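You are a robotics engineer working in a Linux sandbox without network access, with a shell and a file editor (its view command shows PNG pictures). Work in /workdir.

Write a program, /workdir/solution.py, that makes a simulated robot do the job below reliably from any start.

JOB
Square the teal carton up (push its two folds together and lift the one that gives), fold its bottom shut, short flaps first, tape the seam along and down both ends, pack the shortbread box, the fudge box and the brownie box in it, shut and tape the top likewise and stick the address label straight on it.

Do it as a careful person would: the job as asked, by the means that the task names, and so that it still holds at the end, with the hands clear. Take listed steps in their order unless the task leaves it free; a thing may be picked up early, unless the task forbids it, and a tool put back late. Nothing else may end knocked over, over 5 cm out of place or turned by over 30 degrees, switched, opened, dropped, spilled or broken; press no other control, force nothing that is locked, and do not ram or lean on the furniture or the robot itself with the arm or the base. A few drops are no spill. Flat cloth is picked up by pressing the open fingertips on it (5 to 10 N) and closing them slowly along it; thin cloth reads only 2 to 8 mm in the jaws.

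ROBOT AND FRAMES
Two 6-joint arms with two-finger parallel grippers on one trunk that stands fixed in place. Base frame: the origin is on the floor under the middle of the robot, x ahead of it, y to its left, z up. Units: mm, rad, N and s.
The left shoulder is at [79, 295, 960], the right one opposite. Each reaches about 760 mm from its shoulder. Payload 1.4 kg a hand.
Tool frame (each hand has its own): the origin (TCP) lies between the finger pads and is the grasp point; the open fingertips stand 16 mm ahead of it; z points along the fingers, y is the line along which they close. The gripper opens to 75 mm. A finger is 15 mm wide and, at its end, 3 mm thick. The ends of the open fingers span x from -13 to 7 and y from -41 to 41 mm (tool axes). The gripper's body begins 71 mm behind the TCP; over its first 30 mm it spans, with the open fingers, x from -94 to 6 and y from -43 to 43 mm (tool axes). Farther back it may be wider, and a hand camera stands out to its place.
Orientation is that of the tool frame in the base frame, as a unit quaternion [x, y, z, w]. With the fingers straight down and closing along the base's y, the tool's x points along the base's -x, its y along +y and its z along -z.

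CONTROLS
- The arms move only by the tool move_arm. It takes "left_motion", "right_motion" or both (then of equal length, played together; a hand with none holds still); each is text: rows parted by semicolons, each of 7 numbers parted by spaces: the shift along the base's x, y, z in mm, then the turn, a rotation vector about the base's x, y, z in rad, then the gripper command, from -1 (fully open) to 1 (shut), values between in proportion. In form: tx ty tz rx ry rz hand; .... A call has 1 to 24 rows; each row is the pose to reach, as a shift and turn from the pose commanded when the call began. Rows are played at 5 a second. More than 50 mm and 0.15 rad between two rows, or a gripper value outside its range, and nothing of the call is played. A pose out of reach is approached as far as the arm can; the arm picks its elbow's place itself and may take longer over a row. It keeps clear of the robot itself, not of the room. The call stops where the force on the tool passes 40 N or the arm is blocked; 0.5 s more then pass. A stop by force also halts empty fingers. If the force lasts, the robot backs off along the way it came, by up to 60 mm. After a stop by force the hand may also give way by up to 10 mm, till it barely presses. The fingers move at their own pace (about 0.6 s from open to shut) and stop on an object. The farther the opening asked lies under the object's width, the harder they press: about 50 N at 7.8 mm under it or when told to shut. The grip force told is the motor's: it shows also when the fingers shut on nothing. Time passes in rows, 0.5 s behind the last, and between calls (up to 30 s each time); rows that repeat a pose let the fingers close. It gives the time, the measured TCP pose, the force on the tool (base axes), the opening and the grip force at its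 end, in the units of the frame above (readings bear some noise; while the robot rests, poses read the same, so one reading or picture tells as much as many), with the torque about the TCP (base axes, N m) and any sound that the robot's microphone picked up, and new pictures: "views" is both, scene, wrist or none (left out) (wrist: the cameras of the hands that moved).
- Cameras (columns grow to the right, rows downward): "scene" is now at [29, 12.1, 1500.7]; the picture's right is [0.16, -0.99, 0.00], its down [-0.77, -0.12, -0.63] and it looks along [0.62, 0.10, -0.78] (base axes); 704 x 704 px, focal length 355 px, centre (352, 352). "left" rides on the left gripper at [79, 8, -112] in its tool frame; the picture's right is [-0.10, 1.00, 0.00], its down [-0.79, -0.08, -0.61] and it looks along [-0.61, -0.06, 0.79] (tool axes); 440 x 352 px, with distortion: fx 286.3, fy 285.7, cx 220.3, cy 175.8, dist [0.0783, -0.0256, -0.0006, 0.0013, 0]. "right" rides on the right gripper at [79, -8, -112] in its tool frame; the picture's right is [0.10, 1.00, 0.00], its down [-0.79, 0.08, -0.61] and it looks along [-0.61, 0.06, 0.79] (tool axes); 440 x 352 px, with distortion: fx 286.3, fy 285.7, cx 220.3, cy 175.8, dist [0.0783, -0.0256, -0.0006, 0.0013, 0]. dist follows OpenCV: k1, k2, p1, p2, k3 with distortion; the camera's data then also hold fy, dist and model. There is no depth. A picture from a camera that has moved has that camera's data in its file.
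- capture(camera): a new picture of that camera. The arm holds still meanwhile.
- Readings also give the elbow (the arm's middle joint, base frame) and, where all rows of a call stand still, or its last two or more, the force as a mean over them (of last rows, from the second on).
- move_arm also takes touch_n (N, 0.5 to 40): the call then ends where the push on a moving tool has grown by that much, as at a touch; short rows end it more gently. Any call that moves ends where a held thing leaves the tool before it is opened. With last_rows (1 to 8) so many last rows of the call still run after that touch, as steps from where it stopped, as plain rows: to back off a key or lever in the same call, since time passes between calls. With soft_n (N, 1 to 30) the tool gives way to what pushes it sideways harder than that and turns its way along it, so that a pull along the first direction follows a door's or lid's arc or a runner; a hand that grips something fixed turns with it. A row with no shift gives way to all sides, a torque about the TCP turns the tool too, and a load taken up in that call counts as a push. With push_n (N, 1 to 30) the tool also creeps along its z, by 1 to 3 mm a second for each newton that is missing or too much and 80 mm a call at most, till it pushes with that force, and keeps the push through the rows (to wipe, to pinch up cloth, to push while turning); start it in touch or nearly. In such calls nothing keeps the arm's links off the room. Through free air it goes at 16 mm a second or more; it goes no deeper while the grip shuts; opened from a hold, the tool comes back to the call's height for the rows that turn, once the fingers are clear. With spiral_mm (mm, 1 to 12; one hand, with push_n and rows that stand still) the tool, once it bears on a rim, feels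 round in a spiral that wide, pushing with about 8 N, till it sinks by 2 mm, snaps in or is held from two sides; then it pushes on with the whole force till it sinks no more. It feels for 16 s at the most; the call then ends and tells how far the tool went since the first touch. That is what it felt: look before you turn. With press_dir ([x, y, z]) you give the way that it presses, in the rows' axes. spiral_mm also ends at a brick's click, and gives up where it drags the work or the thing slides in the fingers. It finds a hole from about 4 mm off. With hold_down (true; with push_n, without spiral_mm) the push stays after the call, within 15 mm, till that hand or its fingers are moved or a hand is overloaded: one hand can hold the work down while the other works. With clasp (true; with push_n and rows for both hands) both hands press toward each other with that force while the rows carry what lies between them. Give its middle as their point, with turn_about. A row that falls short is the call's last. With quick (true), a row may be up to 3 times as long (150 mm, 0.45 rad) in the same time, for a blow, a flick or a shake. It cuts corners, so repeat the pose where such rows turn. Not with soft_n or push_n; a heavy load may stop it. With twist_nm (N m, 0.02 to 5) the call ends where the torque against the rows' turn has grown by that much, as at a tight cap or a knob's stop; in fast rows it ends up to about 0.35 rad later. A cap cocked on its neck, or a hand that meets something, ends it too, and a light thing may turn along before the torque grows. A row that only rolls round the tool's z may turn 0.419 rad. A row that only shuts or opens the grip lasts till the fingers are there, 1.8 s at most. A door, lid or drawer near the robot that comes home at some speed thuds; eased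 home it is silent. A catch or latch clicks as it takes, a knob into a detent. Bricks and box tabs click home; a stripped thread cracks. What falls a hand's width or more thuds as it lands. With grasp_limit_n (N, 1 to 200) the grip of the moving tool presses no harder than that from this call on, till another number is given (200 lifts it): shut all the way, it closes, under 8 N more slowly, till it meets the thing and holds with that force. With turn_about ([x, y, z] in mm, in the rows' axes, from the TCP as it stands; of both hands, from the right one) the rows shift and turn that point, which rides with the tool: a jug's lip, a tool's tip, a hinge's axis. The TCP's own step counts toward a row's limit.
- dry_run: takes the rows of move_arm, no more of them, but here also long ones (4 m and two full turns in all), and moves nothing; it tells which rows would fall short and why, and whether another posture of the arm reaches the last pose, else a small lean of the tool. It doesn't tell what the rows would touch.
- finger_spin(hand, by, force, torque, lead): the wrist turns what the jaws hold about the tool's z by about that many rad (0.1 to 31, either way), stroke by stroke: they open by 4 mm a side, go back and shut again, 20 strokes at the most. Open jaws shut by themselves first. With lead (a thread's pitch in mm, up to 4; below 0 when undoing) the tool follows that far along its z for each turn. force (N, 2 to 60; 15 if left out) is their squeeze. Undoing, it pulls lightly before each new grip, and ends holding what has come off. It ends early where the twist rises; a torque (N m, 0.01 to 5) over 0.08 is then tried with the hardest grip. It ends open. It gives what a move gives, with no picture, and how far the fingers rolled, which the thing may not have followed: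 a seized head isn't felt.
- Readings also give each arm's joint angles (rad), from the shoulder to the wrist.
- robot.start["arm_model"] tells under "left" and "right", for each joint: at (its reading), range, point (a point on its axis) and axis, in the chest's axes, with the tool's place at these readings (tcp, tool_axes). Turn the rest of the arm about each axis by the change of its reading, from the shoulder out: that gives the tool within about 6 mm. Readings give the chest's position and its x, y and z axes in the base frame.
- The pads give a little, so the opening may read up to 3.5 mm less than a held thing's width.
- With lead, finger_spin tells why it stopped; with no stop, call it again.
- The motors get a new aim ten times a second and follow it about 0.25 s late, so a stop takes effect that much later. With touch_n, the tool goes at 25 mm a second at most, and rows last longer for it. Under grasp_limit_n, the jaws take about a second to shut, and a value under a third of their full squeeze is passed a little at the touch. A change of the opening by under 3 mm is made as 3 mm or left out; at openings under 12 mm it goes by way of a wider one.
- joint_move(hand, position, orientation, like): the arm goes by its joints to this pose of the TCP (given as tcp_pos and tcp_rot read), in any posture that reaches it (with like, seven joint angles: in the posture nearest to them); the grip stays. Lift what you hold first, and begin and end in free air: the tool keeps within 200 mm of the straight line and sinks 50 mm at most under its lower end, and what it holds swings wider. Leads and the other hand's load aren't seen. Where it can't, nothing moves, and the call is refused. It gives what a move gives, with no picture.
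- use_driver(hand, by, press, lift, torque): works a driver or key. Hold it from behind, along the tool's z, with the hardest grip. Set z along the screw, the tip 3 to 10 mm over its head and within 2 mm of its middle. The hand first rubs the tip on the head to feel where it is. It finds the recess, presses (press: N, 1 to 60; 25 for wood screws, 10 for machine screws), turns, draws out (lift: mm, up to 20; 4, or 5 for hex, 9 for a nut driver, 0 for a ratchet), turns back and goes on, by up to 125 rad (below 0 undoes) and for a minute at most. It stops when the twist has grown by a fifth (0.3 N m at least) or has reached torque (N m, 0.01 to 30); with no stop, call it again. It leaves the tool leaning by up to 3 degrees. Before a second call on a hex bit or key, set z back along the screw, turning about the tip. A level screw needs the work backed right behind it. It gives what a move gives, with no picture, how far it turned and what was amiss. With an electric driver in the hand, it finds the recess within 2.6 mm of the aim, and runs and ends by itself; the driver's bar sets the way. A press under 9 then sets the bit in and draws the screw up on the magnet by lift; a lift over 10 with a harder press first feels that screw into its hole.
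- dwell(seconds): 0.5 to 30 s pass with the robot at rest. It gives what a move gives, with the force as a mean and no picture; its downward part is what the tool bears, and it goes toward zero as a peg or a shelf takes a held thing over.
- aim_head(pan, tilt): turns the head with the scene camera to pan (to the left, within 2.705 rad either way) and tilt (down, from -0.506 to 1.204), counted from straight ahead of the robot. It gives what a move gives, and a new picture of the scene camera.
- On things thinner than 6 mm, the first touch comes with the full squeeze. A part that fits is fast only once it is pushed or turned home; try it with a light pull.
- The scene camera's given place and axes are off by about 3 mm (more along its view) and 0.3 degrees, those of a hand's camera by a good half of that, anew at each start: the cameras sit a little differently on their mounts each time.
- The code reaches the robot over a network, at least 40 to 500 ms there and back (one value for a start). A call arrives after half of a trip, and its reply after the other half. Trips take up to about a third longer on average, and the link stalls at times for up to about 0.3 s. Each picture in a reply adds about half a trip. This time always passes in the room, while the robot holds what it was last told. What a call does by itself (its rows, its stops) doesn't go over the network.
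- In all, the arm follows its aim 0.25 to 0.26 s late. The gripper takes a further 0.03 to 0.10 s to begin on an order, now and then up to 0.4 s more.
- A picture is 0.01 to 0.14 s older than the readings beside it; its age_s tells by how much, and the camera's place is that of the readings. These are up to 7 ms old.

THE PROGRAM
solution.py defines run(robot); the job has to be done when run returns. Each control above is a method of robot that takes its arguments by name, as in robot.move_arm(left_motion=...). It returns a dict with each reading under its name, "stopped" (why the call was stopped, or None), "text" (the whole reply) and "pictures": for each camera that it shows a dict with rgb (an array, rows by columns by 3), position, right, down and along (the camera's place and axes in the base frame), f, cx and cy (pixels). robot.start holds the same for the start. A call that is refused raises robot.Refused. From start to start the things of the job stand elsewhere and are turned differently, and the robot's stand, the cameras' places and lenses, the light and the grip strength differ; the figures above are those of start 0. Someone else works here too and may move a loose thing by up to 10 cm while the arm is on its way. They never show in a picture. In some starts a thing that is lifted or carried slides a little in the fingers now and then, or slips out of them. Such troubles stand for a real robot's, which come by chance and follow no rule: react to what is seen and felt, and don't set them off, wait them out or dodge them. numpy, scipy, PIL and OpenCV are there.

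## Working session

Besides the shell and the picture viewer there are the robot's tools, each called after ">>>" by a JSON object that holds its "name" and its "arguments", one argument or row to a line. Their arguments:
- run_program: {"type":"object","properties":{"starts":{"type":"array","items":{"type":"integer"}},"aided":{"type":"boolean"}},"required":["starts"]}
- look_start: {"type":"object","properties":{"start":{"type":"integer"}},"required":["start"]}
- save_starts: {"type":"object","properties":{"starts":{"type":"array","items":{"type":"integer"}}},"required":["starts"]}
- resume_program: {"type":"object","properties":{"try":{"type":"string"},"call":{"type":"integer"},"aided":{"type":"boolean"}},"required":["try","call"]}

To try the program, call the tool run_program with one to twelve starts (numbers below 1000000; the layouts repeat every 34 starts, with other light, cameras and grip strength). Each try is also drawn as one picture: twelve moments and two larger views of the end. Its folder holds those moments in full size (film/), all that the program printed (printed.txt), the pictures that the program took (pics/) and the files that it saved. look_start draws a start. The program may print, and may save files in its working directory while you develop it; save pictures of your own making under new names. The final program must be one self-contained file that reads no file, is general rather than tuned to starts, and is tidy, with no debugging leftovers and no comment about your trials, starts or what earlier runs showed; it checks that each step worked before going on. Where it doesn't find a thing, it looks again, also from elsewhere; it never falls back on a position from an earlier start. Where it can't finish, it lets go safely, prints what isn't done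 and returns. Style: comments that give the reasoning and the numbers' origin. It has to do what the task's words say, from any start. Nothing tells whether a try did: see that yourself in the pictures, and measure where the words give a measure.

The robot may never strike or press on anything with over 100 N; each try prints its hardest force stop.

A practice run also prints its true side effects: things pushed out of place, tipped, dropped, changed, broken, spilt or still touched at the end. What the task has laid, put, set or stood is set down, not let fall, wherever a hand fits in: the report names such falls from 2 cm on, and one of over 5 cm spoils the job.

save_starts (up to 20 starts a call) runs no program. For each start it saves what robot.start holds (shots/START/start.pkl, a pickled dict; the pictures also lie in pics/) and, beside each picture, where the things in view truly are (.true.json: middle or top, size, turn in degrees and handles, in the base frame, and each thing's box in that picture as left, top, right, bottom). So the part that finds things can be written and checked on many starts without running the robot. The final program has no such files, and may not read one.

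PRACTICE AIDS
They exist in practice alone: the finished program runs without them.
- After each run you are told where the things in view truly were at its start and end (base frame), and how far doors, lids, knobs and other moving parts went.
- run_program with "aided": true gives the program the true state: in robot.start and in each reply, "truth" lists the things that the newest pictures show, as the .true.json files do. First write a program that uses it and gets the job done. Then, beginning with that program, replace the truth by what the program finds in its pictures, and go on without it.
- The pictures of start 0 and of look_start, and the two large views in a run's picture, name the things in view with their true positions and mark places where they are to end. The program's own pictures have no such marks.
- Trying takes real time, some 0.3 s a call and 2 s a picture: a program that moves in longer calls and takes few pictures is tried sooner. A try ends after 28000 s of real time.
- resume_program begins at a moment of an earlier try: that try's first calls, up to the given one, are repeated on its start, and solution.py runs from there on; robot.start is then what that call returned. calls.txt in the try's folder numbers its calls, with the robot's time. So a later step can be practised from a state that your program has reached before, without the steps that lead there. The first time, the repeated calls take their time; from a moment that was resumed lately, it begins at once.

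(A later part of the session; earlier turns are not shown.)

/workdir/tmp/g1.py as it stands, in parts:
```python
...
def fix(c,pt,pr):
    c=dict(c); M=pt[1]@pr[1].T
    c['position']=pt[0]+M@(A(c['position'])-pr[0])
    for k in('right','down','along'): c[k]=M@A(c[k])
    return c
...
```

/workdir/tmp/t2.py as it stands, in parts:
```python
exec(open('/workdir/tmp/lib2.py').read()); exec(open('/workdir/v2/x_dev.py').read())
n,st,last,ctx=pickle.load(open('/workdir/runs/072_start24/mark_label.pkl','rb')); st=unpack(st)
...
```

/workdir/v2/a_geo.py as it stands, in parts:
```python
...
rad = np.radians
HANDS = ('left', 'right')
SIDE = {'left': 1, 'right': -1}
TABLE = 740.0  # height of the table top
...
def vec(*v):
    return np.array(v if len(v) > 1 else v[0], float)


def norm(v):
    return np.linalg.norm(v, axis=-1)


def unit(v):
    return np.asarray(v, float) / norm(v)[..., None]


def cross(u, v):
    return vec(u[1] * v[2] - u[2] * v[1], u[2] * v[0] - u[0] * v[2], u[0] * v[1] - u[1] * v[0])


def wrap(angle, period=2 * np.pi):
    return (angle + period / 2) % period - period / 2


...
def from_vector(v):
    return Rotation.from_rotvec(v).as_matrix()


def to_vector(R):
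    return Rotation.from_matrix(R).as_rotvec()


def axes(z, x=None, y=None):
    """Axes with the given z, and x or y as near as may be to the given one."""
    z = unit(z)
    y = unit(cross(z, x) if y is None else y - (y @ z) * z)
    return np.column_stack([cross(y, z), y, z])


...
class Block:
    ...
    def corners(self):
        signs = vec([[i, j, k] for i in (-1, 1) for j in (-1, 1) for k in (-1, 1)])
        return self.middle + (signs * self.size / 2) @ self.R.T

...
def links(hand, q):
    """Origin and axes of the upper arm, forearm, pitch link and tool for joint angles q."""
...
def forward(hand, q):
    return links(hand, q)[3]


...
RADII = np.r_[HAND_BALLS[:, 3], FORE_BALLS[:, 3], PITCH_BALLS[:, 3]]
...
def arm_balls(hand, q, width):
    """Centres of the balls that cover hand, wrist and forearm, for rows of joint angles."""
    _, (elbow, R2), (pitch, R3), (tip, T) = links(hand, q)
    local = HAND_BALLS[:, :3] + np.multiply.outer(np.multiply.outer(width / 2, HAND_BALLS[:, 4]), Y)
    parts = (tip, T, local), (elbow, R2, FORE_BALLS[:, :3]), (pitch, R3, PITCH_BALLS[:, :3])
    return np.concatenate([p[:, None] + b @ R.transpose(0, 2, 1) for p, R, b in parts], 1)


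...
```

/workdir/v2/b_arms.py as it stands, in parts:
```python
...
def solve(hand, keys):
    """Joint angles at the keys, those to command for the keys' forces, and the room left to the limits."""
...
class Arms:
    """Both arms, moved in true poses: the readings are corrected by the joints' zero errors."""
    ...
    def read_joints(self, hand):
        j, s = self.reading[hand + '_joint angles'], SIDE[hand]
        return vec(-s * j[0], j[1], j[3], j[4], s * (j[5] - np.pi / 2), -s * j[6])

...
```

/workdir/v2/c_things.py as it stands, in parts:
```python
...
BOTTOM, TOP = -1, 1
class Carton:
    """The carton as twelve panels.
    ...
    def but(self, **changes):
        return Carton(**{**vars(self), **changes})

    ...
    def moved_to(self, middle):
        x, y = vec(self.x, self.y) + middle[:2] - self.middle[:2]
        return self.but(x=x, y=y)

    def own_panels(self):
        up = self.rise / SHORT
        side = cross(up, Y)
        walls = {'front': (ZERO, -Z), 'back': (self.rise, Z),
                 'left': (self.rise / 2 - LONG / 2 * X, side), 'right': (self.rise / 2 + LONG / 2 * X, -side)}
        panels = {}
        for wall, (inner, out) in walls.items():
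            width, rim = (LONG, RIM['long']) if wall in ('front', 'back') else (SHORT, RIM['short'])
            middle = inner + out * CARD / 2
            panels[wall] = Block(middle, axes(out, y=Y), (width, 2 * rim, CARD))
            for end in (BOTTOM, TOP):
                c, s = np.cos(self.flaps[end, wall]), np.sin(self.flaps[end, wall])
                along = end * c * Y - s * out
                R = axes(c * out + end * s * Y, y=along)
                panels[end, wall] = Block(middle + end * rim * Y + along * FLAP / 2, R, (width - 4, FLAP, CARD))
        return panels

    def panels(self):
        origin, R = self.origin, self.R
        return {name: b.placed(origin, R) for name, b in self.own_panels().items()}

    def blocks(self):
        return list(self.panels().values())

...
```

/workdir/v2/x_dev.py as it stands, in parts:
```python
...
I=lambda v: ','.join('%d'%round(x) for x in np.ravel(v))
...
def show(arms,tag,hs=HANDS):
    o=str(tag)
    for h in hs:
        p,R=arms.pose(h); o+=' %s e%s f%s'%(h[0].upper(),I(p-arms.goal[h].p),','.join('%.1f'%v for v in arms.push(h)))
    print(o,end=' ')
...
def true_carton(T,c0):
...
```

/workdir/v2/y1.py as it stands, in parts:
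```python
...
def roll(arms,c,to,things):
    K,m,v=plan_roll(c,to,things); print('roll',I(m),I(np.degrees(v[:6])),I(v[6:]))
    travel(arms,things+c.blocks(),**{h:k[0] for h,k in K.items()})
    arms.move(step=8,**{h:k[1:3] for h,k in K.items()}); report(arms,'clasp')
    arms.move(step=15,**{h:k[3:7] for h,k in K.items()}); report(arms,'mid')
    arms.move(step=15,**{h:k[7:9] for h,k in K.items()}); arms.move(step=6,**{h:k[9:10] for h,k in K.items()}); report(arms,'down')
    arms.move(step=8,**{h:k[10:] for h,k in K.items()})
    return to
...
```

View /workdir/tmp/s.png

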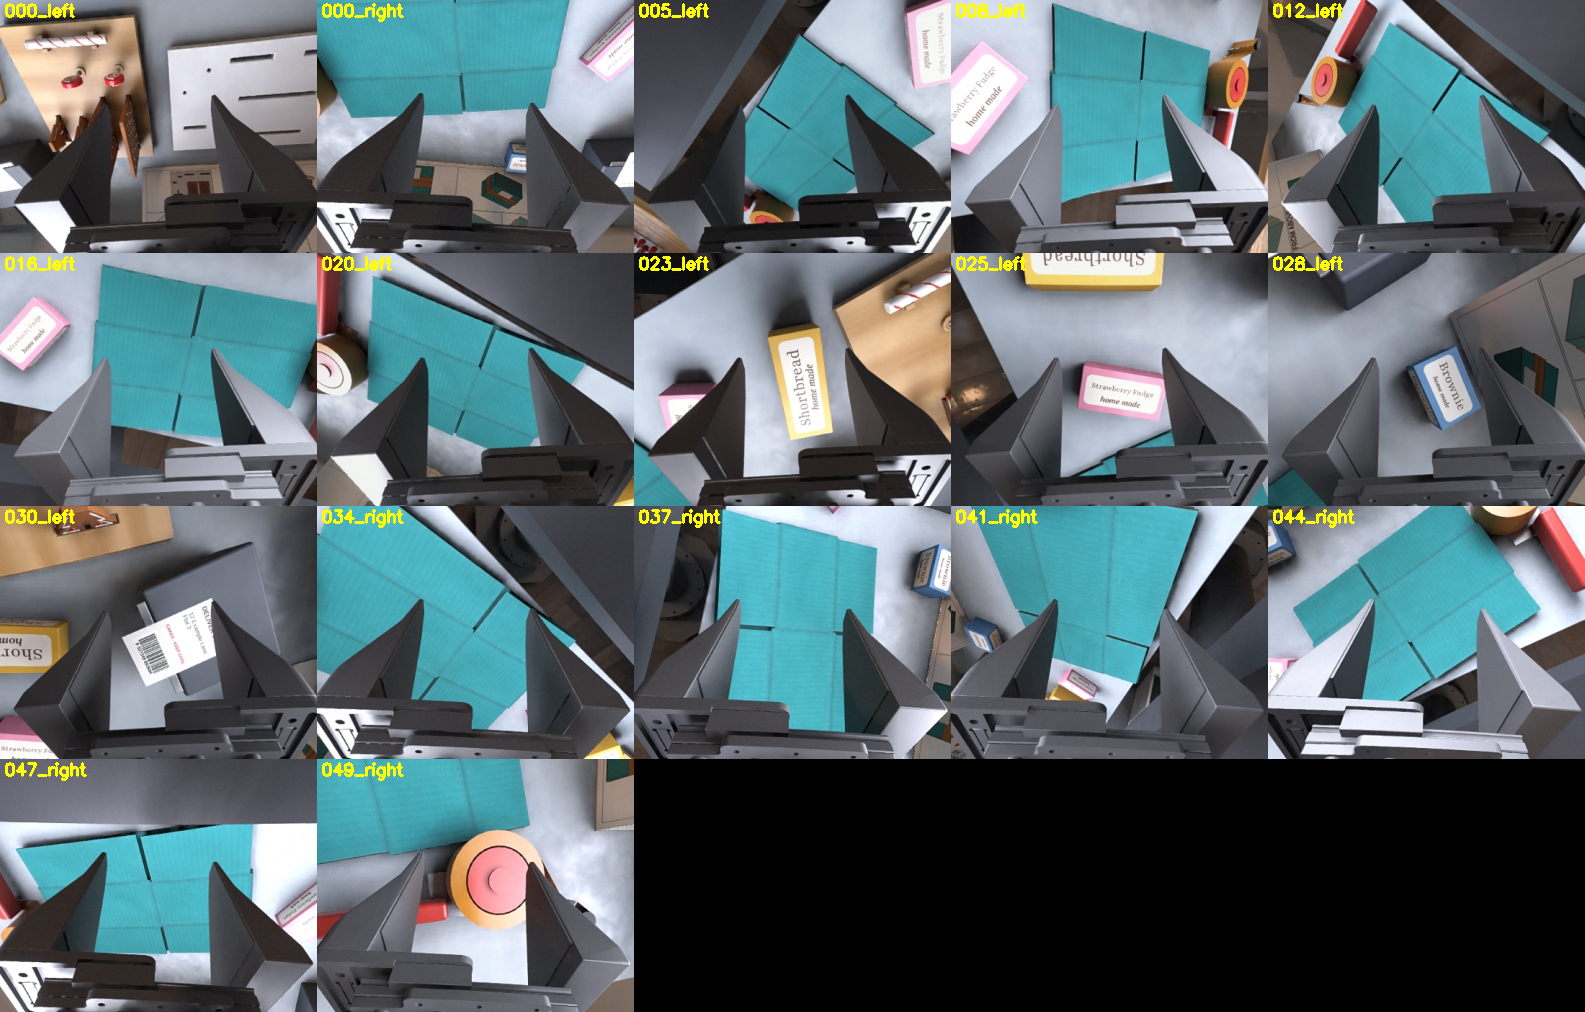

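```bash
cd /workdir; cat > v2/d_eyes.py <<'EOF'


# ------------------------------------------------------------------ vision
# A thing is a list of parts: (block, colour of its two z faces, colour of its other faces).
# It is found by laying that model over the picture and drawing its outline onto the colour edges.

# Hue and its spread (degrees) and the saturation that counts in full, measured after white balance.
COLOURS = {'teal': (180, 28, 0.3), 'yellow': (47, 18, 0.3), 'pink': (335, 30, 0.14), 'blue': (217, 24, 0.25),
           'red': (2, 20, 0.3), 'tan': (29, 20, 0.25)}


def project(lens, eye, R, points):
    fx, fy, cx, cy, (k1, k2, p1, p2, k3) = lens
    local = (points - eye) @ R
    u, v = np.moveaxis(local[..., :2] / np.maximum(local[..., 2:], 1), -1, 0)
    r2 = np.minimum(u * u + v * v, 1.5)
    gain = 1 + r2 * (k1 + r2 * (k2 + r2 * k3))
    return np.stack([fx * (u * gain + 2 * p1 * u * v + p2 * (r2 + 2 * u * u)) + cx,
                     fy * (v * gain + 2 * p2 * u * v + p1 * (r2 + 2 * v * v)) + cy], -1)


def first_hit(eye, rays, parts):
    """The colour that each ray meets first, '' for none, and how many ray lengths away."""
    R = vec([b.R for b, *_ in parts])
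    start = vec([(eye - b.middle) @ b.R for b, *_ in parts])[:, None]
    half = vec([b.size / 2 for b, *_ in parts])[:, None]
    along = rays @ R + 1e-12
    enter, leave = (-np.sign(along) * half - start) / along, (np.sign(along) * half - start) / along
    depth = np.where((enter.max(2) < leave.min(2)) & (enter.max(2) > 0), enter.max(2), np.inf)
    nearest, each = depth.argmin(0), np.arange(len(rays))
    colours = np.array([part[1:] for part in parts], 'U8')[nearest, 1 * (enter[nearest, each].argmax(1) != 2)]
    return np.where(np.isfinite(depth.min(0)), colours, ''), depth.min(0)


class View:
    """A picture with its camera's corrected place; hidden marks the pixels that the arms cover."""

    def __init__(self, picture, eye, R):
        self.eye, self.R = eye, R
        # The given centre counts from the picture's corner, the array from its first pixel's middle.
        self.lens = (picture['f'], picture.get('fy', picture['f']), picture['cx'] - 0.5, picture['cy'] - 0.5, picture.get('dist', [0] * 5))
        rgb = cv2.GaussianBlur(np.float32(picture['rgb']), (0, 0), 0.6)
        # The table, the fingers and the walls are grey: they give the white balance.
        sample = rgb[::4, ::4].reshape(-1, 3)
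        grey = sample[(np.ptp(sample, axis=1) < 0.25 * sample.max(1)) & (sample.min(1) > 60) & (sample.max(1) < 245)]
        self.rgb = rgb / np.float32(np.median(grey / grey.mean(1, keepdims=True), 0)) if len(grey) > 100 else rgb
        self.hidden = np.zeros(rgb.shape[:2], np.uint8)
        self.maps = {}

    def pixels(self, points):
        return project(self.lens, self.eye, self.R, points)

    def hide_balls(self, centres, radii):
        depth = (centres - self.eye) @ self.R[:, 2]
        for centre, radius, d in zip(centres, radii, depth):
            if d > radius + 20:
                size = self.lens[0] * (radius + 8) * norm(centre - self.eye) / d ** 2
                cv2.circle(self.hidden, tuple(np.int32(self.pixels(centre)).tolist()), int(size), 1, -1)

    def hide_hull(self, points):
        hull = cv2.convexHull(np.int32(self.pixels(points)))
        cv2.fillConvexPoly(self.hidden, hull, 1)
        cv2.polylines(self.hidden, [hull], True, 1, 9)

    def map(self, colour):
        """How much each pixel looks like the colour, from 0 to 1."""
        if colour not in self.maps:
            r, g, b = cv2.split(self.rgb)
            across, up, bright = r - (g + b) / 2, 0.866 * (g - b), (r + g + b) / 3
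            strength = np.hypot(across, up) / (bright + 15)
            if colour == 'white':
                like = np.clip(1.5 - strength / 0.16, 0, 1) * np.clip(bright / 255, 0, 1) ** 2
            else:
                hue, spread, full = COLOURS[colour]
                off = wrap(np.degrees(np.arctan2(up, across)) - hue, 360) / spread
                like = np.clip(1.5 - 1.5 * off ** 2, 0, 1) * np.clip(1.4 * strength / full - 0.4, 0, 1)
            self.maps[colour] = np.float32(like)
        return self.maps[colour]

    @staticmethod
    def read(image, pixels, outside=0):
        """Values at a table of pixels."""
        return cv2.remap(image, np.float32(pixels), None, cv2.INTER_LINEAR, borderValue=outside)

    def seen(self, pixels):
        return self.read(self.hidden, pixels, 1) == 0

    def outline(self, parts, spacing):
        """Points on the parts' edges, about so many pixels apart, that border on one of the colours.

        Gives for each its part, its place in that part, the way out of the colour (3D, one pixel long) and the colour.
        """
        owner, local, along = [], [], []
        for i, (block, *_) in enumerate(parts):
            scale = self.lens[0] / norm(block.middle - self.eye)
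            for k in range(3):
                count = int(round(block.size[k] * scale / spacing))
                shares = (np.arange(count) + 0.5) / max(count, 1) - 0.5
                points = [np.roll([s, a, b], k) for s in shares for a in (-0.5, 0.5) for b in (-0.5, 0.5)]
                owner, local, along = owner + [i] * len(points), local + points, along + [block.R[:, k]] * len(points)
        owner, local = np.array(owner, int), vec(local).reshape(-1, 3)
        rays = places(parts, owner, local) - self.eye
        out = unit(np.cross(vec(along).reshape(-1, 3), rays)) * norm(rays)[:, None] / self.lens[0]
        (plus, d1), (minus, d2) = [first_hit(self.eye, rays + s * 0.05 * out, parts) for s in (1, -1)]
        on_top = abs(np.minimum(d1, d2) - 1) < 0.002
        found = []
        for sign, inner, outer in ((1, minus, plus), (-1, plus, minus)):
            # Slivers of colour, and gaps in it, under 1.5 pixels wide don't show.
            wide = [first_hit(self.eye, rays + s * sign * 1.5 * out, parts)[0] for s in (-1, 1)]
            keep = on_top & (inner != '') & (inner != outer) & (wide[0] == inner) & (wide[1] != inner)
            found.append((owner[keep], local[keep], sign * out[keep], inner[keep]))
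        return [np.concatenate(column) for column in zip(*found)]

    def edges(self, parts, reach, spacing=6):
        """Where the outline's points are in the picture, looking so many pixels to both sides.

        Gives part, place, normal, the pixel found, and whether one was.
        """
        owner, local, out, colour = self.outline(parts, spacing)
        points = places(parts, owner, local)
        here = self.pixels(points)
        normal = unit(self.pixels(points + out) - here)
        steps = np.arange(-reach - 3, reach + 3.1, 0.5)
        lines = here[:, None] + steps[:, None] * normal[:, None]
        keep = self.seen(lines)[:, len(steps) // 2 - 6:len(steps) // 2 + 7].all(1) if len(lines) else np.zeros(0, bool)
        owner, local, normal, here, lines, colour = [v[keep] for v in (owner, local, normal, here, lines, colour)]
        if not len(lines):
            return owner, local, normal, here, np.zeros(0, bool)
        like = np.zeros(lines.shape[:2])
        for name in set(colour):
            like[colour == name] = self.read(self.map(name), lines[colour == name])
        drop = sum(like[:, 6 - k:-6 - k] - like[:, 6 + k:len(steps) - 6 + k] for k in (1, 2, 3)) / 3
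        drop = drop * self.seen(lines + 3 * normal[:, None])[:, 6:-6]
        best = np.argmax(drop * (1 - 0.3 * abs(steps[6:-6]) / reach), 1)
        # To a fraction of a pixel, the edge is the centre of the colour's change nearby.
        around = best[:, None] + np.arange(2, 11)
        rgb = np.take_along_axis(self.read(self.rgb, lines), around[..., None], 1)
        change = norm(np.diff(rgb, axis=1)) ** 2 + 1e-6
        shift = (change * (steps[around[:, 1:]] - 0.25)).sum(1) / change.sum(1)
        return owner, local, normal, here + shift[:, None] * normal, drop[np.arange(len(best)), best] > 0.2

    def likeness(self, parts, moves):
        """How well the picture shows the parts' outline, for each of the moves (functions of points)."""
        owner, local, out, colour = self.outline(parts, 8)
        points, total, count = places(parts, owner, local), 0, 0
        for name in set(colour):
            like = cv2.GaussianBlur(self.map(name), (0, 0), 1.2)
            inner, outer = [self.pixels(moves((points + s * out)[colour == name])) for s in (-1.5, 3.5)]
            seen = self.seen(inner) & self.seen(outer)
            total = total + (seen * (self.read(like, inner) - self.read(like, outer))).sum(1)
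            count = count + seen.sum(1)
        return total / np.maximum(count, 0.6 * len(points) + 1)


def places(parts, owner, local):
    middle, R, size = [vec([getattr(b, key) for b, *_ in parts])[owner] for key in ('middle', 'R', 'size')]
    return middle + (R @ (local * size)[..., None])[..., 0]


def refine(views, stage, first, doubt, reaches=(6, 4, 2, 2)):
    """The numbers that lay the model best over the pictures, and for each the share of its outline that is there.

    stage(x) gives the parts, and may place the views' cameras; doubt tells how well the first guess is known.
    """
    first, doubt = vec(first), vec(doubt)
    x = first.copy()
    for reach in reaches:
        parts = stage(x)
        edges = [view.edges(parts, reach) for view in views]

        def misses(x):
            parts = stage(x)
            return np.concatenate([((view.pixels(places(parts, owner, local)) - pixel) * normal).sum(1)
                                   for view, (owner, local, normal, pixel, _) in zip(views, edges)])
        miss, found = misses(x), np.concatenate([e[4] for e in edges])
        slope = np.column_stack([(misses(x + 0.001 * d) - miss) * 1000 for d in np.diag(doubt)])
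        step = np.zeros(len(x))
        for scale in np.geomspace(reach, max(0.4, reach / 6), 6):
            weight = found / (1 + ((miss + slope @ step) / scale) ** 2) ** 2  # neighbours err alike: one pixel each
            step = -np.linalg.solve(slope.T * weight @ slope + np.eye(len(x)), slope.T * weight @ miss + (x - first) / doubt)
        x = x + step * doubt
    good = np.split(found & (abs(misses(x)) < 1.2), np.cumsum([len(e[4]) for e in edges])[:-1])
    return x, vec([g.sum() / max(len(g), 12) for g in good])


def search(view, model, around, span, turn):
    """The likeliest x, y and yaw for model(x, y, yaw), within span (mm) and turn (rad) of a guess."""
    pace = 2.5 * norm(vec(*around[:2], TABLE) - view.eye) / view.lens[0]
    size = max(norm(b.corners()[:, :2] - around[:2]).max() for b, *_ in model(*around))
    line = np.linspace(-span, span, 2 * int(span / pace) + 1)
    shifts = vec([[x, y, 0] for x in line for y in line])
    found = []
    for yaw in around[2] + np.linspace(-turn, turn, 2 * int(turn * size / pace) + 1):
        like = view.likeness(model(*around[:2], yaw), lambda points: points + shifts[:, None])
        found.append((np.max(like), *(around[:2] + shifts[np.argmax(like), :2]), yaw))
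    return vec(max(found)[1:])
EOF
cat > tmp/vlib.py <<'EOF'
exec(open('/workdir/tmp/lib2.py').read()); exec(open('/workdir/v2/x_dev.py').read())
def load(d):
    D=pickle.load(open(d+'/data.pkl','rb'))
    for e in D: e['pic']['rgb']=cv2.imdecode(e['pic']['rgb'],1); e['T']={t['name']:t for t in e['truth'] or []}
    return D
def given(p): return vec(p['position']),axes(vec(p['along']),x=vec(p['right']))
def draw(v,parts,reach=3,sc=2,box=None):
    im=cv2.resize(np.uint8(np.clip(v.rgb*np.where(v.hidden[...,None],0.5,1),0,255))[...,::-1].copy(),None,fx=sc,fy=sc,interpolation=cv2.INTER_CUBIC)
    o,l,n,px,f=v.edges(parts,reach); h=v.pixels(places(parts,o,l)); P=lambda p: tuple(np.int32((p+0.5)*sc*16-8).tolist())
    for a,b,g in zip(h,px,f):
        if g: cv2.line(im,P(a),P(b),(0,255,255),1,16,4)
        cv2.circle(im,P(a),16,(255,0,255) if g else (0,0,255),-1,16,4)
    return im if box is None else im[int(box[1]*sc):int(box[3]*sc),int(box[0]*sc):int(box[2]*sc)]
def sheet(ims,cols,out='/workdir/tmp/s.png'):
    H=max(i.shape[0] for i in ims);W=max(i.shape[1] for i in ims); ims=[cv2.copyMakeBorder(i,0,H-i.shape[0],0,W-i.shape[1],0) for i in ims]
    while len(ims)%cols: ims.append(ims[0]*0)
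    cv2.imwrite(out,np.vstack([np.hstack(ims[i:i+cols]) for i in range(0,len(ims),cols)]))
EOF
cat > tmp/t1.py <<'EOF'
exec(open('/workdir/tmp/vlib.py').read())
D=load('runs/074_start24')
for e in D[:3]+D[-3:]:
    p=e['pic']; print({k:(np.round(v,3).tolist() if k not in('rgb','model') else 0) for k,v in p.items()})
    if e['cam']!='scene':
        t,R=forward(e['cam'],e['q'][e['cam']]); eye,C=given(p); print((eye-t)@R,np.degrees(to_vector(R.T@C)),np.degrees(e['q'][e['cam']]))
T=D[0]['T']
for n,t in T.items():
    if not n.startswith('teal'): print({k:v for k,v in t.items() if k!='box'})
EOF
python3 tmp/t1.py | cut -c1-260
```

```text
{'position': [23.4, -6.9, 1492.8], 'right': [-0.098, -0.995, 0.0], 'down': [-0.837, 0.083, -0.542], 'along': [0.539, -0.053, -0.841], 'f': 301.2, 'cx': 352.0, 'cy': 352.0, 'age_s': 0.034, 'rgb': 0}
{'position': [258.6, 69.1, 1003.8], 'right': [0.839, 0.499, 0.217], 'down': [0.216, -0.67, 0.71], 'along': [0.5, -0.549, -0.67], 'f': 286.3, 'cx': 220.3, 'cy': 175.8, 'fy': 285.7, 'dist': [0.078, -0.026, -0.001, 0.001, 0.0], 'model': 0, 'age_s': 0.02, 'rgb': 0
[  79.41    7.42 -129.19] [-28.45 -31.39  91.73] [-53.51  30.42  82.51  56.78  11.41   2.18]
{'position': [359.8, 109.3, 983.0], 'right': [0.182, -0.695, 0.695], 'down': [-0.934, -0.344, -0.099], 'along': [0.308, -0.631, -0.712], 'f': 286.3, 'cx': 220.3, 'cy': 175.8, 'fy': 285.7, 'dist': [0.078, -0.026, -0.001, 0.001, 0.0], 'model': 0, 'age_s': 0.02, 
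[  79.42    7.53 -129.25] [-28.43 -31.25  91.77] [-53.92  22.92 137.62 -35.29  29.18 101.87]
{'position': [461.2, -219.5, 1105.9], 'right': [-0.837, -0.536, -0.106], 'down': [-0.547, 0.818, 0.18], 'along': [-0.01, 0.209, -0.978], 'f': 286.3, 'cx': 220.3, 'cy': 175.8, 'fy': 285.7, 'dist': [0.078, -0.026, -0.001, 0.001, 0.0], 'model': 0, 'age_s': 0.049,
[  80.65   -7.34 -126.77] [-30.52 -27.81  81.19] [ 30.83  24.01  86.4   62.62 -27.11 -86.52]
{'position': [525.1, -98.4, 966.2], 'right': [0.8, 0.301, 0.52], 'down': [0.24, -0.954, 0.182], 'along': [0.55, -0.021, -0.835], 'f': 286.3, 'cx': 220.3, 'cy': 175.8, 'fy': 285.7, 'dist': [0.078, -0.026, -0.001, 0.001, 0.0], 'model': 0, 'age_s': 0.027, 'rgb': 
[  76.79   -7.79 -128.48] [-30.64 -27.6   81.09] [ 8.59 57.52 63.2  33.8  31.1  83.59]
{'position': [23.4, -6.9, 1492.8], 'right': [-0.098, -0.995, 0.0], 'down': [-0.837, 0.083, -0.542], 'along': [0.539, -0.053, -0.841], 'f': 301.2, 'cx': 352.0, 'cy': 352.0, 'age_s': 0.04, 'rgb': 0}
{'name': 'shortbread box', 'centre': [335.0, 226.0, 759.0], 'size': [120.0, 50.0, 38.0], 'yaw': 105.0, 'tilt': 0, 'foot_top_z': [740.0, 778.0]}
{'name': 'fudge box', 'centre': [483.0, 241.0, 756.0], 'size': [90.0, 48.0, 32.0], 'yaw': 157.0, 'tilt': 0, 'foot_top_z': [740.0, 772.0]}
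{'name': 'brownie box', 'centre': [641.0, -105.0, 758.0], 'size': [75.0, 52.0, 36.0], 'yaw': -86.0, 'tilt': 0, 'foot_top_z': [740.0, 776.0]}
{'name': 'address label', 'centre': [593.0, 195.0, 815.0], 'size': [56.0, 90.0, 0.0], 'yaw': -90.0, 'tilt': 0, 'foot_top_z': [814.0, 816.0]}
{'name': 'swirl lollipop', 'centre': [448.0, 408.0, 779.0], 'size': [28.0, 10.0, 66.0], 'yaw': -90.0, 'tilt': 0, 'foot_top_z': [746.0, 812.0]}
{'name': 'peppermint stick', 'centre': [401.0, 408.0, 772.0], 'size': [12.0, 12.0, 110.0], 'yaw': 0.0, 'tilt': 90, 'foot_top_z': [765.0, 779.0]}
```

```bash
cd /workdir; cat > tmp/t1.py <<'EOF'
exec(open('/workdir/tmp/vlib.py').read())
for n in (0,1,5,9,14,24,31):
    s=pickle.load(open('shots/%d/start.pkl'%n,'rb')); a=Arms.__new__(Arms); a.reading=s; o=[]
    for h in HANDS:
        p,R=forward(h,a.read_joints(h)); R2=Rotation.from_quat(s[h+'_tcp_rot']).as_matrix(); o+=[p-16*R[:,2]-s[h+'_tcp_pos'],np.degrees(to_vector(R@R2.T))]
    print(n,s['chest position'],np.degrees(to_vector(vec(s['chest axes']).T)),*o)
for d in ('24','9'):
  D=load('runs/074_start'+d)
  for h in HANDS:
    E=[e for e in D if e['cam']==h]
    def res(v): return np.concatenate([forward(h,e['q'][h])[0]+forward(h,e['q'][h])[1]@v[:3]+v[3:]-e['pic']['position'] for e in E])
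    r=least_squares(res,[79,0,-128,0,0,0]); print(d,h,r.x,r.fun.std())
EOF
python3 tmp/t1.py | cut -c1-260
```

```text
0 [-0.1, -0.2, 960.0] [0. 0. 0.] [-0.21 -0.19 -0.01] [-0.1  -0.03  0.  ] [0.18 0.07 0.14] [ 0.11 -0.02  0.01]
1 [0.1, 0.1, 959.9] [0. 0. 0.] [ 0.02 -0.15 -0.22] [ 0.02  0.02 -0.  ] [ 0.12 -0.42  0.37] [-0.01 -0.13  0.  ]
5 [0.1, -0.1, 959.8] [0. 0. 0.] [ 0.04 -0.01  0.08] [-0.04  0.04  0.12] [ 0.29  0.02 -0.03] [-0.06  0.    0.  ]
9 [0.2, -0.1, 959.9] [0. 0. 0.] [ 0.31 -0.44  0.02] [-0.09 -0.08  0.01] [-0.15  0.11 -0.22] [-0.04  0.    0.06]
14 [0.3, -0.1, 960.0] [0. 0. 0.] [0.35 0.18 0.36] [-0.   -0.07 -0.  ] [0.24 0.13 0.38] [-0.01 -0.18 -0.11]
24 [-0.1, 0.0, 960.0] [0. 0. 0.] [ 0.14  0.09 -0.05] [-0.04 -0.06 -0.05] [ 0.16 -0.16 -0.19] [-0.05  0.07 -0.05]
31 [-0.1, -0.0, 960.1] [0. 0. 0.] [-0.03 -0.18  0.07] [-0.01 -0.04  0.05] [-0.18 -0.21  0.03] [ 0.01  0.09 -0.05]
24 left [  78.92    7.89 -128.28   -0.76    0.19    0.59] 0.2712247326954622
24 right [  79.03   -7.87 -128.47    0.84   -1.8    -0.91] 0.22701990099116362
9 left [  79.11    7.64 -128.57   -0.24   -0.54    0.22] 0.31542208853069437
9 right [  78.83   -7.8  -128.34    1.26    0.08   -0.75] 0.22712381031128578
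```

```bash
cd /workdir; cat >> v2/d_eyes.py <<'EOF'


def mount(hand):
    """A hand camera's place and axes in the tool's axes, from the fingertips, as the robot's data give them."""
    place = vec(79, 7.9 * SIDE[hand], -128.3)
    along = vec(0, 0, -25) - place
    return place, axes(along, x=cross(along, Z))


FINGER = vec([[x, y, -back] for back, x0 in ((0, -8), (22, -25), (70, -92)) for x in (x0, 7) for y in (0, 3 + 0.29 * back)])
LIMB_BALLS = vec([[0, 0, z, 62] for z in (0, 70, 140, 210)])  # the upper arm


class Eyes:
    """The three cameras. The scene camera's head is aimed once, so that its error stays the same."""

    def __init__(self, arms):
        self.arms = arms
        self.scene_error = np.zeros(6)

    def place(self, view):
        if view.camera == 'scene':
            view.eye, view.R = view.given[0] + self.scene_error[:3], from_vector(self.scene_error[3:]) @ view.given[1]
        else:
            p, R = forward(view.camera, view.joints + self.arms.zero[view.camera])
            place, turn = mount(view.camera)
            view.eye, view.R = p + R @ place, R @ turn

    def look(self, camera='scene'):
        arms = self.arms
        picture = arms.note(arms.robot.capture(camera=camera))['pictures'][camera]
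        view = View(picture, vec(picture['position']), axes(vec(picture['along']), x=vec(picture['right'])))
        view.camera, view.given = camera, (view.eye, view.R)
        view.joints = None if camera == 'scene' else arms.read_joints(camera)
        self.place(view)
        for hand in HANDS:
            q, width = arms.joints(hand), arms.opening(hand)
            (top, upper), _, _, (tip, R) = links(hand, q)
            for side in (-1, 1):
                if camera in (hand, 'scene') or (tip - view.eye) @ view.R[:, 2] > 110:
                    view.hide_hull(tip + ((FINGER + width / 2 * Y) * (1, side, 1)) @ R.T)
            if hand == camera:
                view.hidden[266:] = 1  # the gripper's body
            else:
                view.hide_balls(arm_balls(hand, q[None], vec([width]))[0], RADII)
                view.hide_balls(top + LIMB_BALLS[:, :3] @ upper.T, LIMB_BALLS[:, 3])
        return view

    def calibrate(self, views, flat):
        """The joints' zero errors and the scene camera's, from pictures of the flat carton."""
        def stage(x):
            self.scene_error = x[3:9]
            self.arms.zero = {'left': x[9:15], 'right': x[15:21]}
            for view in views:
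                self.place(view)
            return carton_parts(flat.but(x=x[0], y=x[1], yaw=x[2]))
        doubt = np.r_[20, 20, 0.05, 3, 3, 4, rad([0.3] * 3), np.tile(rad([1, 1, 1, 2.5, 2.5, 3.5]), 2)]
        first = np.r_[flat.x, flat.y, flat.yaw, self.scene_error, self.arms.zero['left'], self.arms.zero['right']]
        x, shares = refine(views, stage, first, doubt, (40, 25, 12, 6, 3, 2, 2))
        stage(x)
        return flat.but(x=x[0], y=x[1], yaw=x[2]), shares


def carton_parts(c):
    return [(block, 'teal', '') for block in c.blocks()]
EOF
sed -i 's/(width - 4, FLAP, CARD)/(width - (4 if width == LONG else 6), FLAP, CARD)/' v2/c_things.py
cat >> tmp/vlib.py <<'EOF'
class Replay:
    "arms stand-in for a saved picture"
    def __init__(s): s.zero={h:np.zeros(6) for h in HANDS}; s.robot=s
    def capture(s,camera): return {'pictures':{camera:s.e['pic']}}
    def note(s,r): return r
    def read_joints(s,h): return s.e['q'][h]
    def joints(s,h): return s.e['q'][h]+s.zero[h]
    def opening(s,h): return s.e['w'][h]
def see(eyes,e): eyes.arms.e=e; return eyes.look(e['cam'])
def calib(d,verbose=True):
    D=load(d); eyes=Eyes(Replay()); E=[e for e in D if e['tag'] in('first','cal')]; V=[see(eyes,e) for e in E]; c0=true_carton(D[0]['T'],Carton(0,0,-1.57)); t=time.time()
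    c,sh=eyes.calibrate(V,c0)
    if verbose: print(d[-7:],'%.1fs'%(time.time()-t),vec(c.x-c0.x,c.y-c0.y,np.degrees(c.yaw-c0.yaw)),I(sh*100),eyes.scene_error[:3],np.degrees(eyes.scene_error[3:]),'\n   ',*[np.degrees(eyes.arms.zero[h]) for h in HANDS])
    return D,eyes,V,c
EOF
cat > tmp/t1.py <<'EOF'
exec(open('/workdir/tmp/vlib.py').read())
M={h:[] for h in HANDS}
for d in sorted(glob.glob('runs/074_*')):
    D,eyes,V,c=calib(d)
    for e in D:
        if e['cam']!='scene': h=e['cam']; M[h].append(np.degrees(to_vector((forward(h,e['q'][h])[1]@mount(h)[1]).T@given(e['pic'])[1])))
    if d.endswith('45'): sheet([draw(v,carton_parts(c),3,1.2,None if v.camera!='scene' else (130,150,570,502)) for v in V[:9]],3)
print([(np.mean(m,0),np.std(m,0)) for m in M.values()])
EOF
python3 tmp/t1.py | cut -c1-260
```

```text
start14 2.8s [2.55 9.49 0.62] 0,2,0,0,0,0,0,0,0,0,0 [0. 0. 0.] [0. 0. 0.] 
    [-0.1  -0.09 -0.18 -0.92 -0.5   0.62] [0. 0. 0. 0. 0. 0.]
start24 2.9s [-7.69 -3.24 -1.07] 90,60,50,74,62,17,37,46,36,60,79 [-0.73 -0.19  1.06] [-0.01  0.04 -0.11] 
    [-0.1  -0.57  0.65  1.12 -1.33 -3.8 ] [-1.27  0.7  -0.23  1.77  0.94 -0.54]
start39 1.9s [0. 0. 0.] 0,0,0,0,0,0,0 [0. 0. 0.] [0. 0. 0.] 
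    [0. 0. 0. 0. 0. 0.] [0. 0. 0. 0. 0. 0.]
start45 3.0s [ 55.97  -0.92 -20.7 ] 100,22,37,69,89,65,12,89,57,80,7 [-1.89  2.8  -0.12] [0.31 0.26 0.2 ] 
    [ 1.79  0.31  0.87  2.93 -0.27  0.66] [ 0.85  1.63 -0.64  0.48  1.28  0.65]
start65 2.8s [0. 0. 0.] 0,0,0,0,0,0,0,0,0,0,0 [0. 0. 0.] [0. 0. 0.] 
    [0. 0. 0. 0. 0. 0.] [0. 0. 0. 0. 0. 0.]
_start9 3.1s [-4.42 -8.19 -1.1 ] 89,60,49,62,0,49,83,86,31,65,67 [-0.59 -1.97 -0.34] [-0.19  0.05 -0.28] 
    [-1.88 -0.3   0.47 -2.7   0.32 -6.3 ] [-2.07  0.07  0.56  0.66  1.   -0.62]
[(array([-0.2 ,  0.06, -0.08]), array([0.06, 0.08, 0.07])), (array([-0.18, -0.07,  0.11]), array([0.06, 0.06, 0.08]))]
```

View /workdir/tmp/s.png

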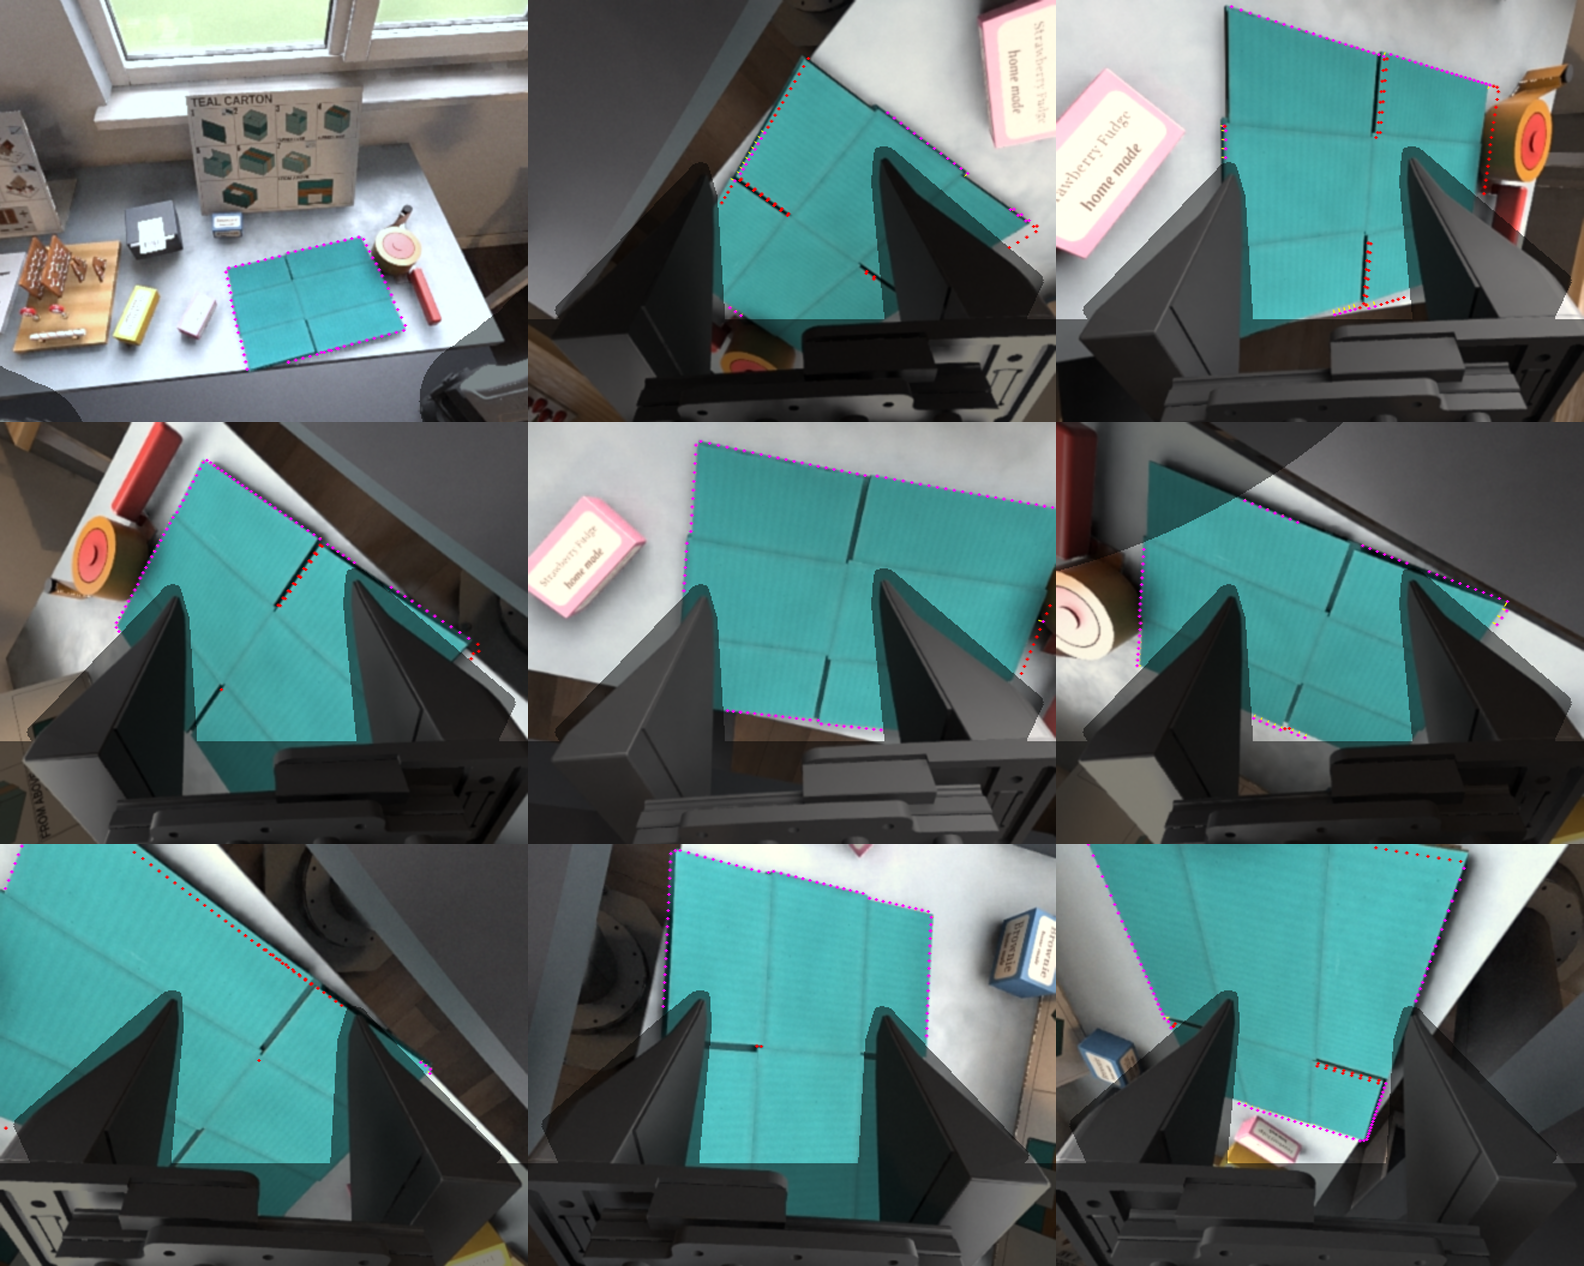

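```bash
cd /workdir; python3 - <<'EOF'
s=open('v2/d_eyes.py').read()
s=s.replace('''

def mount(hand):''','''

def spots(view, colour, height, size, count=3):
    """Where on the table, at that height, most of a colour lies within a square of the size."""
    x, y = np.meshgrid(np.arange(190, 800, 4.0), np.arange(-700, 560, 4.0), indexing='ij')
    pixels = view.pixels(np.stack([x, y, np.full_like(x, TABLE + height)], -1))
    amount = cv2.blur(view.read(view.map(colour), pixels) * view.seen(pixels), (size // 4,) * 2, borderType=cv2.BORDER_CONSTANT)
    amount = cv2.GaussianBlur(amount, (0, 0), size / 24)
    found = []
    while len(found) < count and amount.max() > 0.03:
        i = np.unravel_index(amount.argmax(), x.shape)
        found.append((x[i], y[i]))
        amount[np.hypot(x - x[i], y - y[i]) < size] = 0
    return found


def fit(view, model, around, span, turn):
    """x, y and yaw of a thing that lies near a guess, and the share of its outline that the picture shows."""
    x, shares = refine([view], lambda v: model(*v), search(view, model, vec(around), span, turn), (10, 10, 0.2), (4, 3, 2))
    return x, shares[0]


def mount(hand):''')
s+='''

def find_flat(view):
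    def model(x, y, yaw):
        return carton_parts(Carton(0, 0, yaw).moved_to(vec(x, y)))
    found = [fit(view, model, (*spot, -np.pi / 2), 24, rad(50)) for spot in spots(view, 'teal', 8, 240, 1)]
    return [Carton(0, 0, v[2]).moved_to(v) for v, share in found if share > 0.6]
'''
open('v2/d_eyes.py','w').write(s)
s=open('tmp/vlib.py').read()
s=s.replace("c0=true_carton(D[0]['T'],Carton(0,0,-1.57)); t=time.time()\n    c,sh=eyes.calibrate(V,c0)","c0=true_flat(D); t=time.time()\n    c,sh=eyes.calibrate(V,find_flat(V[0])[0])")
s+='''
def true_flat(D):
    P={}
    for e in D:
        for n,t in e['T'].items():
            w=n.split()
            if not n.startswith('teal carton') or 'centre' not in t: continue
            if n.endswith('flap'): P[(TOP if w[3]=='top' else BOTTOM),w[2]]=t['centre']
            elif n.endswith('wall'): P[w[2]]=t['centre']
            elif n=='teal carton': P['front']=t['centre']
    def res(v):
        B=Carton(*v).panels(); return np.ravel([B[k].middle[:2]-p[:2] for k,p in P.items()])
    r=least_squares(res,[400,-100,-1.5]); assert r.fun.std()<1,r.fun
    return Carton(*r.x)
'''
open('tmp/vlib.py','w').write(s)
EOF
cat > tmp/t1.py <<'EOF'
exec(open('/workdir/tmp/vlib.py').read())
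OUT={}
for d in sorted(glob.glob('runs/074_*')):
    D,eyes,V,c=calib(d); c0=true_flat(D); parts=carton_parts(c0); O=OUT[d]=[]
    for v in V[1:]:
        z0=eyes.arms.zero[v.camera].copy()
        def stage(x): eyes.arms.zero[v.camera]=x; eyes.place(v); return parts
        x,sh=refine([v],stage,z0,rad([1.5,1.5,1.5,3,3,3]),(20,12,6,3,2,2)); stage(x); O.append((v.camera,v.joints,x,sh[0],v.edges(parts,2))); eyes.arms.zero[v.camera]=z0
        if d[-2:] in('45','24'): print('      ',v.camera[0],I(np.degrees(v.joints)),np.degrees(x),I(sh*100))
pickle.dump(OUT,open('tmp/perview.pkl','wb'))
EOF
python3 tmp/t1.py | cut -c1-260
```

```text
start14 3.1s [-7.97  4.34 -0.73] 94,0,100,76,0,0,75,0,90,0,100 [-2.33  0.57 -0.08] [ 0.11  0.3  -0.17] 
    [2.2  0.78 0.75 3.57 0.97 3.35] [ 0.19 -0.58 -0.74  1.8   0.45  2.7 ]
start24 3.8s [-7.75 -3.18 -1.02] 90,60,51,73,62,17,37,46,36,60,79 [-0.75 -0.2   1.09] [-0.01  0.04 -0.11] 
    [-0.1  -0.57  0.64  1.13 -1.33 -3.8 ] [-1.27  0.69 -0.22  1.78  0.94 -0.54]
       l -54,30,83,57,11,2 [ 1.16 -0.44  0.68  0.41 -1.8  -3.81] 73
       l -54,23,138,-35,29,102 [ 0.33 -0.79  1.24  0.08 -1.14 -3.79] 49
       l -32,30,124,-23,-41,-90 [ 0.21  0.18 -0.51  1.22 -0.68 -3.74] 76
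       l -31,42,72,45,-10,102 [ 0.63 -0.36  1.29 -0.46 -1.53 -4.07] 71
       l -32,47,57,55,-38,-104 [ 0.31  0.08  0.64 -0.31 -0.37 -4.41] 100
       r 12,17,113,42,15,-13 [-0.58  1.48 -2.05  2.07 -0.15 -0.71] 68
       r 25,-14,156,-10,12,101 [-1.95  2.71 -1.5   1.16  1.26 -2.05] 67
       r 47,10,161,-32,-48,-80 [-2.31 -0.39 -0.25  0.1   2.29 -3.87] 72
       r 21,32,69,75,20,84 [-0.54  0.81 -0.26  0.77 -0.22 -1.67] 100
       r 31,24,86,63,-27,-87 [-1.    1.12 -0.53  0.39  0.55 -1.99] 91
start39 2.3s [-1.59  9.87  0.51] 93,0,0,0,0,0,0 [ 0.06 -0.   -1.32] [-0.03  0.09  0.  ] 
    [0. 0. 0. 0. 0. 0.] [0. 0. 0. 0. 0. 0.]
start45 3.8s [-7.16 10.85  0.42] 100,26,38,61,84,65,12,91,57,82,7 [-1.78  2.56 -0.02] [0.31 0.24 0.14] 
    [ 1.83  0.17  1.14  2.62 -0.27  0.89] [ 0.71  1.6  -0.61  0.46  1.28  0.65]
       l -48,22,89,70,-19,-1 [ 0.16  0.5  -0.03  1.22  1.69 -1.04] 62
       l -57,-3,152,-16,12,101 [ 1.18  1.58 -0.37  1.4  -0.11  1.35] 70
       l -39,8,140,-7,-47,-94 [ 1.89  1.24  0.08  2.35 -0.34  1.67] 73
       l -61,27,83,56,17,96 [ 1.38 -0.18  1.77  0.4   0.31  1.04] 93
       l -65,23,88,52,-11,-97 [1.65 0.31 0.99 1.75 0.49 1.36] 92
       r 34,10,116,65,2,-6 [ 0.22  1.91 -0.91 -0.52  0.27  0.74] 96
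       r 11,-15,153,21,36,95 [ 0.16  1.62 -0.48 -0.1   0.05  0.02] 97
       r -1,-27,149,42,14,-96 [ 0.38  1.86 -0.25 -0.74  1.23  0.69] 79
       r 69,-14,136,55,-43,-79 [-0.97  1.07  0.17 -0.34  0.74 -0.96] 78
       r 55,12,110,67,-3,65 [-0.16  1.45 -0.86  0.69 -0.65  0.39] 79
start65 3.2s [-1.72  2.97 -0.4 ] 96,0,0,75,0,0,0,50,0,0,0 [ 0.09 -0.17 -1.42] [-0.    0.11 -0.01] 
    [ 0.11 -0.08 -0.09 -0.39 -0.04 -1.47] [-0.08 -0.14 -0.18 -1.27 -0.31  1.9 ]
_start9 4.1s [-4.63 -8.34 -1.36] 89,60,49,62,0,49,83,86,31,66,68 [-0.59 -1.98 -0.38] [-0.19  0.05 -0.28] 
    [-1.88 -0.31  0.48 -2.7   0.32 -6.31] [-2.07  0.07  0.57  0.66  1.   -0.62]
```

```bash
cd /workdir; cat > tmp/t2.py <<'EOF'
exec(open('/workdir/tmp/vlib.py').read())
OUT=pickle.load(open('tmp/perview.pkl','rb')); ims=[]
for d,ids in (('24',(1,5)),('39',(0,)),('65',(0,)),('14',(0,3))):
    d='runs/074_start'+d; D=load(d); eyes=Eyes(Replay()); E=[e for e in D if e['tag']=='cal']; parts=carton_parts(true_flat(D))
    for i in ids:
        eyes.arms.zero[E[i]['cam']]=OUT[d][i][2]; v=see(eyes,E[i]); ims.append(draw(v,parts,4,1.8,(0,0,440,280)))
sheet(ims,2)
EOF
python3 tmp/t2.py | cut -c1-260
```

```text
(no output)
```

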